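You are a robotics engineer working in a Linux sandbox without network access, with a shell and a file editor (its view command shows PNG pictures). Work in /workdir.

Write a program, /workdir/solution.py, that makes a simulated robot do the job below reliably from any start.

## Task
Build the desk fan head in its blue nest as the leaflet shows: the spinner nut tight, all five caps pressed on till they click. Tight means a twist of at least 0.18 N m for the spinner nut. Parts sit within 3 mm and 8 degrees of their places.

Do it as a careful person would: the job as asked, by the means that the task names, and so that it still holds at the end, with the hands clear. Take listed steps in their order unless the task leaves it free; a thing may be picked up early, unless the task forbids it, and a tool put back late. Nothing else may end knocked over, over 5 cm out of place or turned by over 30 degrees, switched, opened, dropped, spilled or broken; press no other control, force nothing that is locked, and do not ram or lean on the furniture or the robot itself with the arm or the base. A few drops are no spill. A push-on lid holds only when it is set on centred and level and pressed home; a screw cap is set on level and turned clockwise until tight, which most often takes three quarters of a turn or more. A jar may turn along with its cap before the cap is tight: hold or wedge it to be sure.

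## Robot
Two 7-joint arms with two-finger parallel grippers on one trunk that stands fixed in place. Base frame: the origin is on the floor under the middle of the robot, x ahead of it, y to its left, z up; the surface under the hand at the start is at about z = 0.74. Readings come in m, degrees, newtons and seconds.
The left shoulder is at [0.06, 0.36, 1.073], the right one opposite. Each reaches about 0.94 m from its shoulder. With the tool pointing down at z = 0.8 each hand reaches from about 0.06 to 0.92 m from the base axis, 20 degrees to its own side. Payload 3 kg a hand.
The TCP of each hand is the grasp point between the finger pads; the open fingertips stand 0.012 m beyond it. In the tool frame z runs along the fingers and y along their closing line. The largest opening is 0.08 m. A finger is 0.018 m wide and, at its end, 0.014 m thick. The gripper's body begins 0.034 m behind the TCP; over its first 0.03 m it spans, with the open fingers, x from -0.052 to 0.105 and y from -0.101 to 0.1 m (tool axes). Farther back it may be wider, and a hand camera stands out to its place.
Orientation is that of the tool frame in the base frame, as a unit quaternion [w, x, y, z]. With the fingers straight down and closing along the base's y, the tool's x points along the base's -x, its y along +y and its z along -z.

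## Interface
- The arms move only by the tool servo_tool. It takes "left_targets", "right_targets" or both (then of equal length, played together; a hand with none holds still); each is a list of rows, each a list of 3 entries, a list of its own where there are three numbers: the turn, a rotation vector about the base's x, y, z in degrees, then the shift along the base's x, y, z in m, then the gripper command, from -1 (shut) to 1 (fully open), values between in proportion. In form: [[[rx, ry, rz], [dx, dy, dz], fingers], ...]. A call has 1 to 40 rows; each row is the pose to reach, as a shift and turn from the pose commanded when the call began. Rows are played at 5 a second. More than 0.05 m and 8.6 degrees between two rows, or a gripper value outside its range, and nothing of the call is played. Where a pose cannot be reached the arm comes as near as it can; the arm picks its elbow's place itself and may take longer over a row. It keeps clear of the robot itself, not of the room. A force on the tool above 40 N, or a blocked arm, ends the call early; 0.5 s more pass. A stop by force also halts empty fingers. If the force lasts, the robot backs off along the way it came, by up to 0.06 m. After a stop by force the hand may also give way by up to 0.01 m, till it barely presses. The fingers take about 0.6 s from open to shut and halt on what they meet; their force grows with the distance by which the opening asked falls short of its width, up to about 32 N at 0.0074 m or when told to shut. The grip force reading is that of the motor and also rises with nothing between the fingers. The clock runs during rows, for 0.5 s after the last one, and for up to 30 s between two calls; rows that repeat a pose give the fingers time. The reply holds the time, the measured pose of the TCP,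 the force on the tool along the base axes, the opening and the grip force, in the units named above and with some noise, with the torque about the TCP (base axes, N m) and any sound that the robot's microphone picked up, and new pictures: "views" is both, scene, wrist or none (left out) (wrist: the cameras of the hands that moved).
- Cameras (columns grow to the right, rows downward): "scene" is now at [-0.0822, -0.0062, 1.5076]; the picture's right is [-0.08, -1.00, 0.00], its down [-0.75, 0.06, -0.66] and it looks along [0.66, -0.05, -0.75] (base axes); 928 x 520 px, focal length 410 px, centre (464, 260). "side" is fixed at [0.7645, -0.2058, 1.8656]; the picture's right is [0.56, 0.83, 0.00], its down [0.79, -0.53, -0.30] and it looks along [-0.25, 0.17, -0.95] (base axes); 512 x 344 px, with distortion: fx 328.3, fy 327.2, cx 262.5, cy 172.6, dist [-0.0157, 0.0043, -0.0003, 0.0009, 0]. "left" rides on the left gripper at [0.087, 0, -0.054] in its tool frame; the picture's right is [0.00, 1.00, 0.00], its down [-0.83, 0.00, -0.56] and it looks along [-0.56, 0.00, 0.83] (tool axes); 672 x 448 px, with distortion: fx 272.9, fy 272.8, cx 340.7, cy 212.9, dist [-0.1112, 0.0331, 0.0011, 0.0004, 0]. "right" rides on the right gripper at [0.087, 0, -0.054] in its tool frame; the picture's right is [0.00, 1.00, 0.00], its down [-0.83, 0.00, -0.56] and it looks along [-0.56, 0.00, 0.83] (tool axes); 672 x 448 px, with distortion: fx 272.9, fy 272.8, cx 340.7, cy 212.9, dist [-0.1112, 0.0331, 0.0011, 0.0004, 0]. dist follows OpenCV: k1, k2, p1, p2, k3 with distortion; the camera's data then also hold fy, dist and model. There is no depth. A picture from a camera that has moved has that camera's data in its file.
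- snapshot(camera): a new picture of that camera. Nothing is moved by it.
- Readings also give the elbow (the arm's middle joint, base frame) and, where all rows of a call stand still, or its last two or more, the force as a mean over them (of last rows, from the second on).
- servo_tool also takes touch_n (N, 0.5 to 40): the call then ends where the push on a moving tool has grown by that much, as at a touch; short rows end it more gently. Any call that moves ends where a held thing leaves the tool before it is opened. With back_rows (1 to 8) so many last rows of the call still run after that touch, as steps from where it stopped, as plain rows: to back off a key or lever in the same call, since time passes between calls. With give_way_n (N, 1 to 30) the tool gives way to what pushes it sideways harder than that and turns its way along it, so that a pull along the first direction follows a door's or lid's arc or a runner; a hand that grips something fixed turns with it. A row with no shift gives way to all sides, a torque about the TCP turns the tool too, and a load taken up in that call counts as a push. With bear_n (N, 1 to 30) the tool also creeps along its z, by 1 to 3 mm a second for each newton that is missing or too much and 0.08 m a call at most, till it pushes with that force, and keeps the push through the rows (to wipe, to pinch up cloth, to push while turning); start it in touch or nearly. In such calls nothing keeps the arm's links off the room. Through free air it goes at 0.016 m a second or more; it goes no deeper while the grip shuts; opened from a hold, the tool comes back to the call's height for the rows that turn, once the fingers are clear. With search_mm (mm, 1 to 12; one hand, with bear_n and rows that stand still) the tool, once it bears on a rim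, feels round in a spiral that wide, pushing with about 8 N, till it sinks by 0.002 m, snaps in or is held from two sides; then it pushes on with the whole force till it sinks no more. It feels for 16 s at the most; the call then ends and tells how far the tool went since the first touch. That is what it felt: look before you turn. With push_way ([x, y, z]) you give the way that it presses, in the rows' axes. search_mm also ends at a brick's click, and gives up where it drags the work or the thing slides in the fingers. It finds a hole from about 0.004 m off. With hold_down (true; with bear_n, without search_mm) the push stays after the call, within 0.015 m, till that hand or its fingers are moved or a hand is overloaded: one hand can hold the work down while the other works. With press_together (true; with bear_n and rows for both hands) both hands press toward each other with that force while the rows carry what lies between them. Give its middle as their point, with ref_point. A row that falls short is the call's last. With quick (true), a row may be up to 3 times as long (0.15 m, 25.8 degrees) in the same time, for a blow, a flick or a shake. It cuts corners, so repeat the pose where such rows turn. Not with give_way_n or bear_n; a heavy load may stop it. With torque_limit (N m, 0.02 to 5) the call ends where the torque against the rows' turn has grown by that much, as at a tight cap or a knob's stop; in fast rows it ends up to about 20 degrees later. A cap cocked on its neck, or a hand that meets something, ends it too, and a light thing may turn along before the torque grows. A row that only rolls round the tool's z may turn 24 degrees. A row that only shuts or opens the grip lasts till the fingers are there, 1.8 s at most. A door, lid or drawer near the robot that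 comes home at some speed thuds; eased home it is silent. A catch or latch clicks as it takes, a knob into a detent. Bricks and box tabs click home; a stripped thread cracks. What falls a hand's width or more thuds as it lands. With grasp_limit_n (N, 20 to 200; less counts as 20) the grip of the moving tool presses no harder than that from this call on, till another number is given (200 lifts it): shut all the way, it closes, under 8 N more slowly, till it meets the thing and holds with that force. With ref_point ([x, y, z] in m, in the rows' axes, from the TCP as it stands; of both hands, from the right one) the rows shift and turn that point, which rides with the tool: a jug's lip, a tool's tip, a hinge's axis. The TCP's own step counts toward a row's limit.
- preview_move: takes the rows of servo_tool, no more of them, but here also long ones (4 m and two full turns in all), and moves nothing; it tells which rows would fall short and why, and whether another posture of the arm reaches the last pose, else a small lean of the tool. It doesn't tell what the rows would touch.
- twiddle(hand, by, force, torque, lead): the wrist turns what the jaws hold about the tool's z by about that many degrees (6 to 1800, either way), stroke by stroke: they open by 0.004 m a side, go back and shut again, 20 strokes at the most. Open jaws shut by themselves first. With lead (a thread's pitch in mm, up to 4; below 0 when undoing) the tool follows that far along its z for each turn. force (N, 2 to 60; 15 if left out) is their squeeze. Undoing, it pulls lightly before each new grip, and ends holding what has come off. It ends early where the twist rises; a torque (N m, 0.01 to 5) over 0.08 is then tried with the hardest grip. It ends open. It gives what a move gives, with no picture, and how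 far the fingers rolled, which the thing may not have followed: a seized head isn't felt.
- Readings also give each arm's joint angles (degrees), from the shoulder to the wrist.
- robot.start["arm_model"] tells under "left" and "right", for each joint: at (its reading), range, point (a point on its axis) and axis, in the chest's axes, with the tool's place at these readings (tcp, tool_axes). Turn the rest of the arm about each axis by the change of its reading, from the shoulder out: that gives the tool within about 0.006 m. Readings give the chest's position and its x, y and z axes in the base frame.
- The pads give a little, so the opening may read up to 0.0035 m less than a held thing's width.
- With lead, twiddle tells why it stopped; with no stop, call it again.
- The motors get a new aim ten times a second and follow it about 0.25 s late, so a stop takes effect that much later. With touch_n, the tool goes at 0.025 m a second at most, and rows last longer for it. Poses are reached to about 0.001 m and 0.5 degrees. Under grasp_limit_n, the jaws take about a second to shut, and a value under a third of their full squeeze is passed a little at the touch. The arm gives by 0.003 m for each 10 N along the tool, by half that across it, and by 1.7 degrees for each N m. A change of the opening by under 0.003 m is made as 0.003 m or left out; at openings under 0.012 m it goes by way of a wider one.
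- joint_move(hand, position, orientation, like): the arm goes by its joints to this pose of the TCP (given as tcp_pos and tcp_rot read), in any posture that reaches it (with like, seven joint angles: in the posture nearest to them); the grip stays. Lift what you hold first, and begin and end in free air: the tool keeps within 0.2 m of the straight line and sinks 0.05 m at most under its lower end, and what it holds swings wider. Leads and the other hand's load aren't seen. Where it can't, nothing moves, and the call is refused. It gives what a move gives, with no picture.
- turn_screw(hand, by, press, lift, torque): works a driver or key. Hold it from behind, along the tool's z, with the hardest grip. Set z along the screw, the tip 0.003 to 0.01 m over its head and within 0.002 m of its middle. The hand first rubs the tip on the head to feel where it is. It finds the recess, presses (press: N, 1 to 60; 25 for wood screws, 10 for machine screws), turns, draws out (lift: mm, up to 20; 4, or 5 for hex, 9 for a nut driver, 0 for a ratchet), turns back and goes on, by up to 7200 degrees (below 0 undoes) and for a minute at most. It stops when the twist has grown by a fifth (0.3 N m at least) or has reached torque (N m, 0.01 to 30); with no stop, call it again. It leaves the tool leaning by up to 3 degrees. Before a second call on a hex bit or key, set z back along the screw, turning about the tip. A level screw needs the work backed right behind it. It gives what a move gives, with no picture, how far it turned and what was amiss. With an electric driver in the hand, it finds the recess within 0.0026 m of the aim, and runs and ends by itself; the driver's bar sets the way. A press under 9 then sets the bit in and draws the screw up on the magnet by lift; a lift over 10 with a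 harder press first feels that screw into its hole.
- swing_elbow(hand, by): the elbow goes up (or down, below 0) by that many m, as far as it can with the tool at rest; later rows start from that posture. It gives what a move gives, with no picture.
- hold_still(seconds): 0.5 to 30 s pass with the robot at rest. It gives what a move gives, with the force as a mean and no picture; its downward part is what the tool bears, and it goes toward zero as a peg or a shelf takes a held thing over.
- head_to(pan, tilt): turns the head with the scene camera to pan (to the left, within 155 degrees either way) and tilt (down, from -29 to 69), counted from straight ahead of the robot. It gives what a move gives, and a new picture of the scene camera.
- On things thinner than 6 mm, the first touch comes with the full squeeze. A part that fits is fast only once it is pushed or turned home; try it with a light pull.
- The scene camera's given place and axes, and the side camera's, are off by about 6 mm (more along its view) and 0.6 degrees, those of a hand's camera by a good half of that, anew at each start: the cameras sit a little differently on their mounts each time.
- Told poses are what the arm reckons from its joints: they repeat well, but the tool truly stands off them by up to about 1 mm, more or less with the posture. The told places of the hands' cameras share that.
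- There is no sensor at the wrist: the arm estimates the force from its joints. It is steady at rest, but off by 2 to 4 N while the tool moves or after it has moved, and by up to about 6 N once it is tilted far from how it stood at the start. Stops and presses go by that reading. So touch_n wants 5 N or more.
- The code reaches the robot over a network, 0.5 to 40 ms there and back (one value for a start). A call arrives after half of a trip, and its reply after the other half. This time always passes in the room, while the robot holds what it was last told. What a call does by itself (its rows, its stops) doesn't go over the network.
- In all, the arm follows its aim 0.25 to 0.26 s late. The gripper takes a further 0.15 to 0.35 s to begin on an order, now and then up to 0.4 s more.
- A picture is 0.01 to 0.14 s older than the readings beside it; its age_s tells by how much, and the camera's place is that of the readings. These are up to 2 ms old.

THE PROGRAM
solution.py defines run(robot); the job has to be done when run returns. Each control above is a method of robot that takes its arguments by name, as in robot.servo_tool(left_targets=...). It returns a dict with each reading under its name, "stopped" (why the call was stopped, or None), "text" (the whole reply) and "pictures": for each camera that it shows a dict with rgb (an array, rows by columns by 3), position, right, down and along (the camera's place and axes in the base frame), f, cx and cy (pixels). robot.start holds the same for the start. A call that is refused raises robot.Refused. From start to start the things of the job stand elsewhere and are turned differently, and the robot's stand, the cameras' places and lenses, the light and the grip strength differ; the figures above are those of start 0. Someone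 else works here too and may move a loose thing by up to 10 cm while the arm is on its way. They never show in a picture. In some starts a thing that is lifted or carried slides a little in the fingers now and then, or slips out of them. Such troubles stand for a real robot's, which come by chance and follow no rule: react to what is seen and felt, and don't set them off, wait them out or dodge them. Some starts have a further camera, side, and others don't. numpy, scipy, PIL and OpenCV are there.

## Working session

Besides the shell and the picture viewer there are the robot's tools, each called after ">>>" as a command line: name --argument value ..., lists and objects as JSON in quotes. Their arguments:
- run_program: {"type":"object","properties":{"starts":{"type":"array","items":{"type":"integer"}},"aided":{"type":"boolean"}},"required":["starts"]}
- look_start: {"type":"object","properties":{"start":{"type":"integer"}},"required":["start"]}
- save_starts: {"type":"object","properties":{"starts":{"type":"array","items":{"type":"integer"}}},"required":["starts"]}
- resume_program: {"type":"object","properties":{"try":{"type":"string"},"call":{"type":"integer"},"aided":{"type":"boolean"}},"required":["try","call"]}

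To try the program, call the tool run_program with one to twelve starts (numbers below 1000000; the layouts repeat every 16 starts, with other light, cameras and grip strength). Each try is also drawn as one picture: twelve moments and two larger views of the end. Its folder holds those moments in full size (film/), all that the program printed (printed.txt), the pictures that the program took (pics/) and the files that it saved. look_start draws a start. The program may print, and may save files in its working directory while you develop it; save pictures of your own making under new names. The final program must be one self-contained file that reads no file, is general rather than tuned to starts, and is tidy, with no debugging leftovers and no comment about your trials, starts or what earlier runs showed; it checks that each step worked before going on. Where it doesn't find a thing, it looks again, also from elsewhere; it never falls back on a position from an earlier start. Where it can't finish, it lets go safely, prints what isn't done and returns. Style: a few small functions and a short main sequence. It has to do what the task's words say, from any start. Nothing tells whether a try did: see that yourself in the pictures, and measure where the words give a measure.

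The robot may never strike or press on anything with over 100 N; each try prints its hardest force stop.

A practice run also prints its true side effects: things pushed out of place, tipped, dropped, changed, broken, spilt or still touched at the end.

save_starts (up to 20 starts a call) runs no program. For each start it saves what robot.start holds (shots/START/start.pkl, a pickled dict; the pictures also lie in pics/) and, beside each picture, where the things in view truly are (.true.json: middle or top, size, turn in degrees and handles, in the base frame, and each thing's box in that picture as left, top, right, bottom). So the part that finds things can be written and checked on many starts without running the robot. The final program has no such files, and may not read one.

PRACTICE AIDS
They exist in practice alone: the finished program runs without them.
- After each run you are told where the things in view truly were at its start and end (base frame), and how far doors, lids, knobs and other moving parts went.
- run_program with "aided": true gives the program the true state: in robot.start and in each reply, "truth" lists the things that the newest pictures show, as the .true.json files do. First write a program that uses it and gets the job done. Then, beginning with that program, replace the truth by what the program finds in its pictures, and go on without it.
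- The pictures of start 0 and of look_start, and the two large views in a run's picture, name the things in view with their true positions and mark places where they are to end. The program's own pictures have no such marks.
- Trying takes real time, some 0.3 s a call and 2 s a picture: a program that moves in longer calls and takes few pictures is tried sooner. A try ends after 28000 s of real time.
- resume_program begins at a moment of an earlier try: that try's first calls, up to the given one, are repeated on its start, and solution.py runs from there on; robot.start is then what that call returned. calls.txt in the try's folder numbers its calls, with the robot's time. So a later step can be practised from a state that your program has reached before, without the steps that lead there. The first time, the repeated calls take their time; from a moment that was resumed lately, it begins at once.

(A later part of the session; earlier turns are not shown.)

View /workdir/tmp/last0.png

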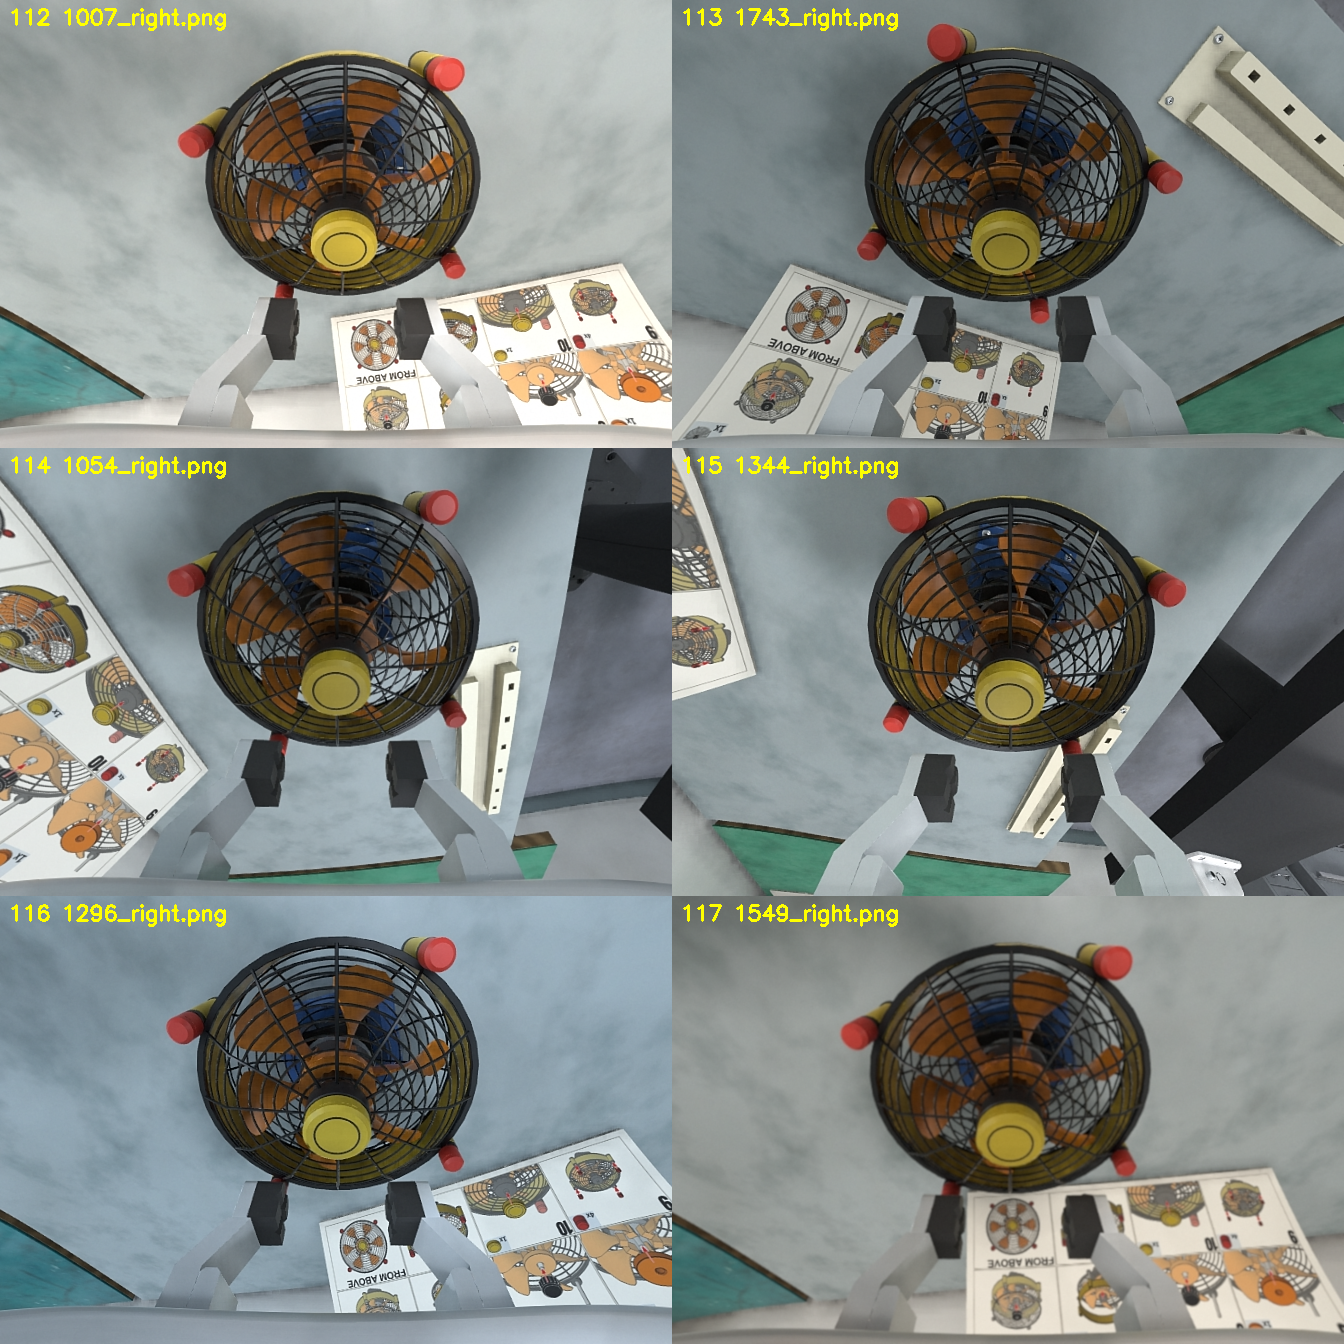

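View /workdir/tmp/last1.png

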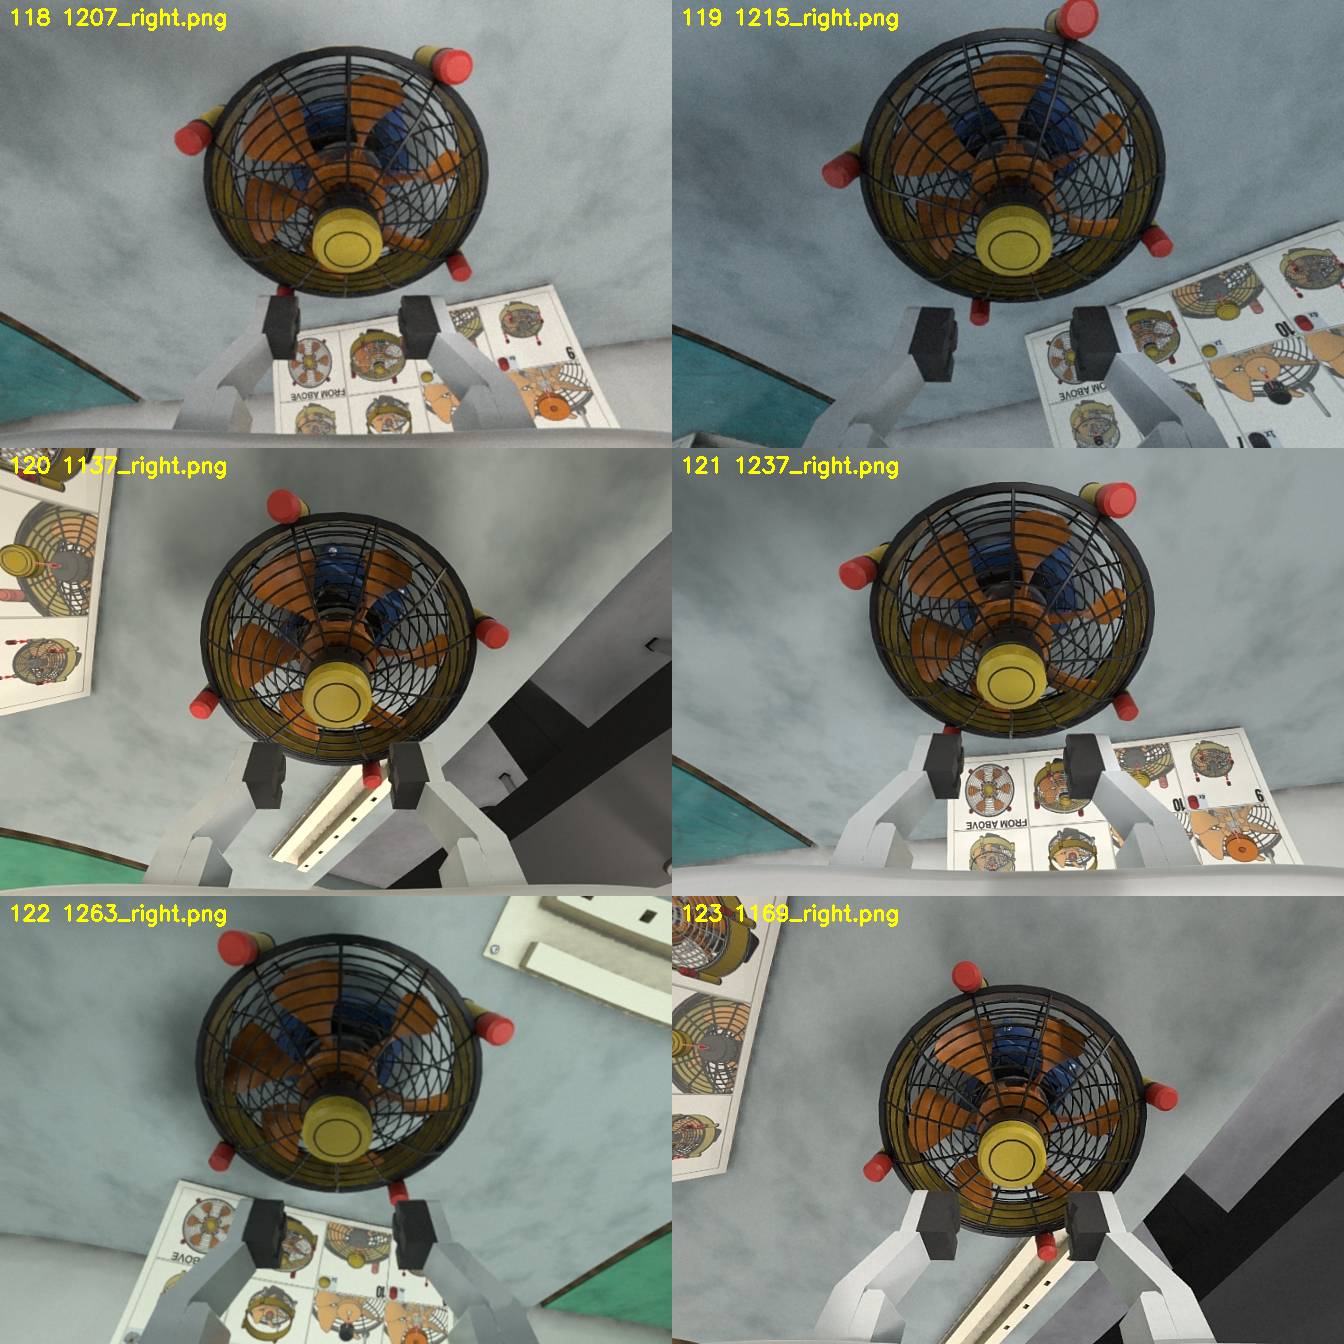

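```bash
cd /workdir && cmp solution.py runs/066_start123/solution.py && echo same; cat runs/066_start*/printed.txt | sort | uniq -c | sort -rn; grep -l slipped runs/066_start*/printed.txt | wc -l
```

```text
same
     12 the fan head is built
      8 the fingers did not get hold of the blade
      3 the blade has slipped out of the fingers
      2 the spacer has slipped out of the fingers
      1 the spacer is not where it was
      1 the ring does not go in
      1 the hub is not where it was
      1 the guard has slipped out of the fingers
      1 the guard does not go in
      1 the centre cap is not where it was
      1 the blade is caught on something
      1 the back has slipped out of the fingers
5
```

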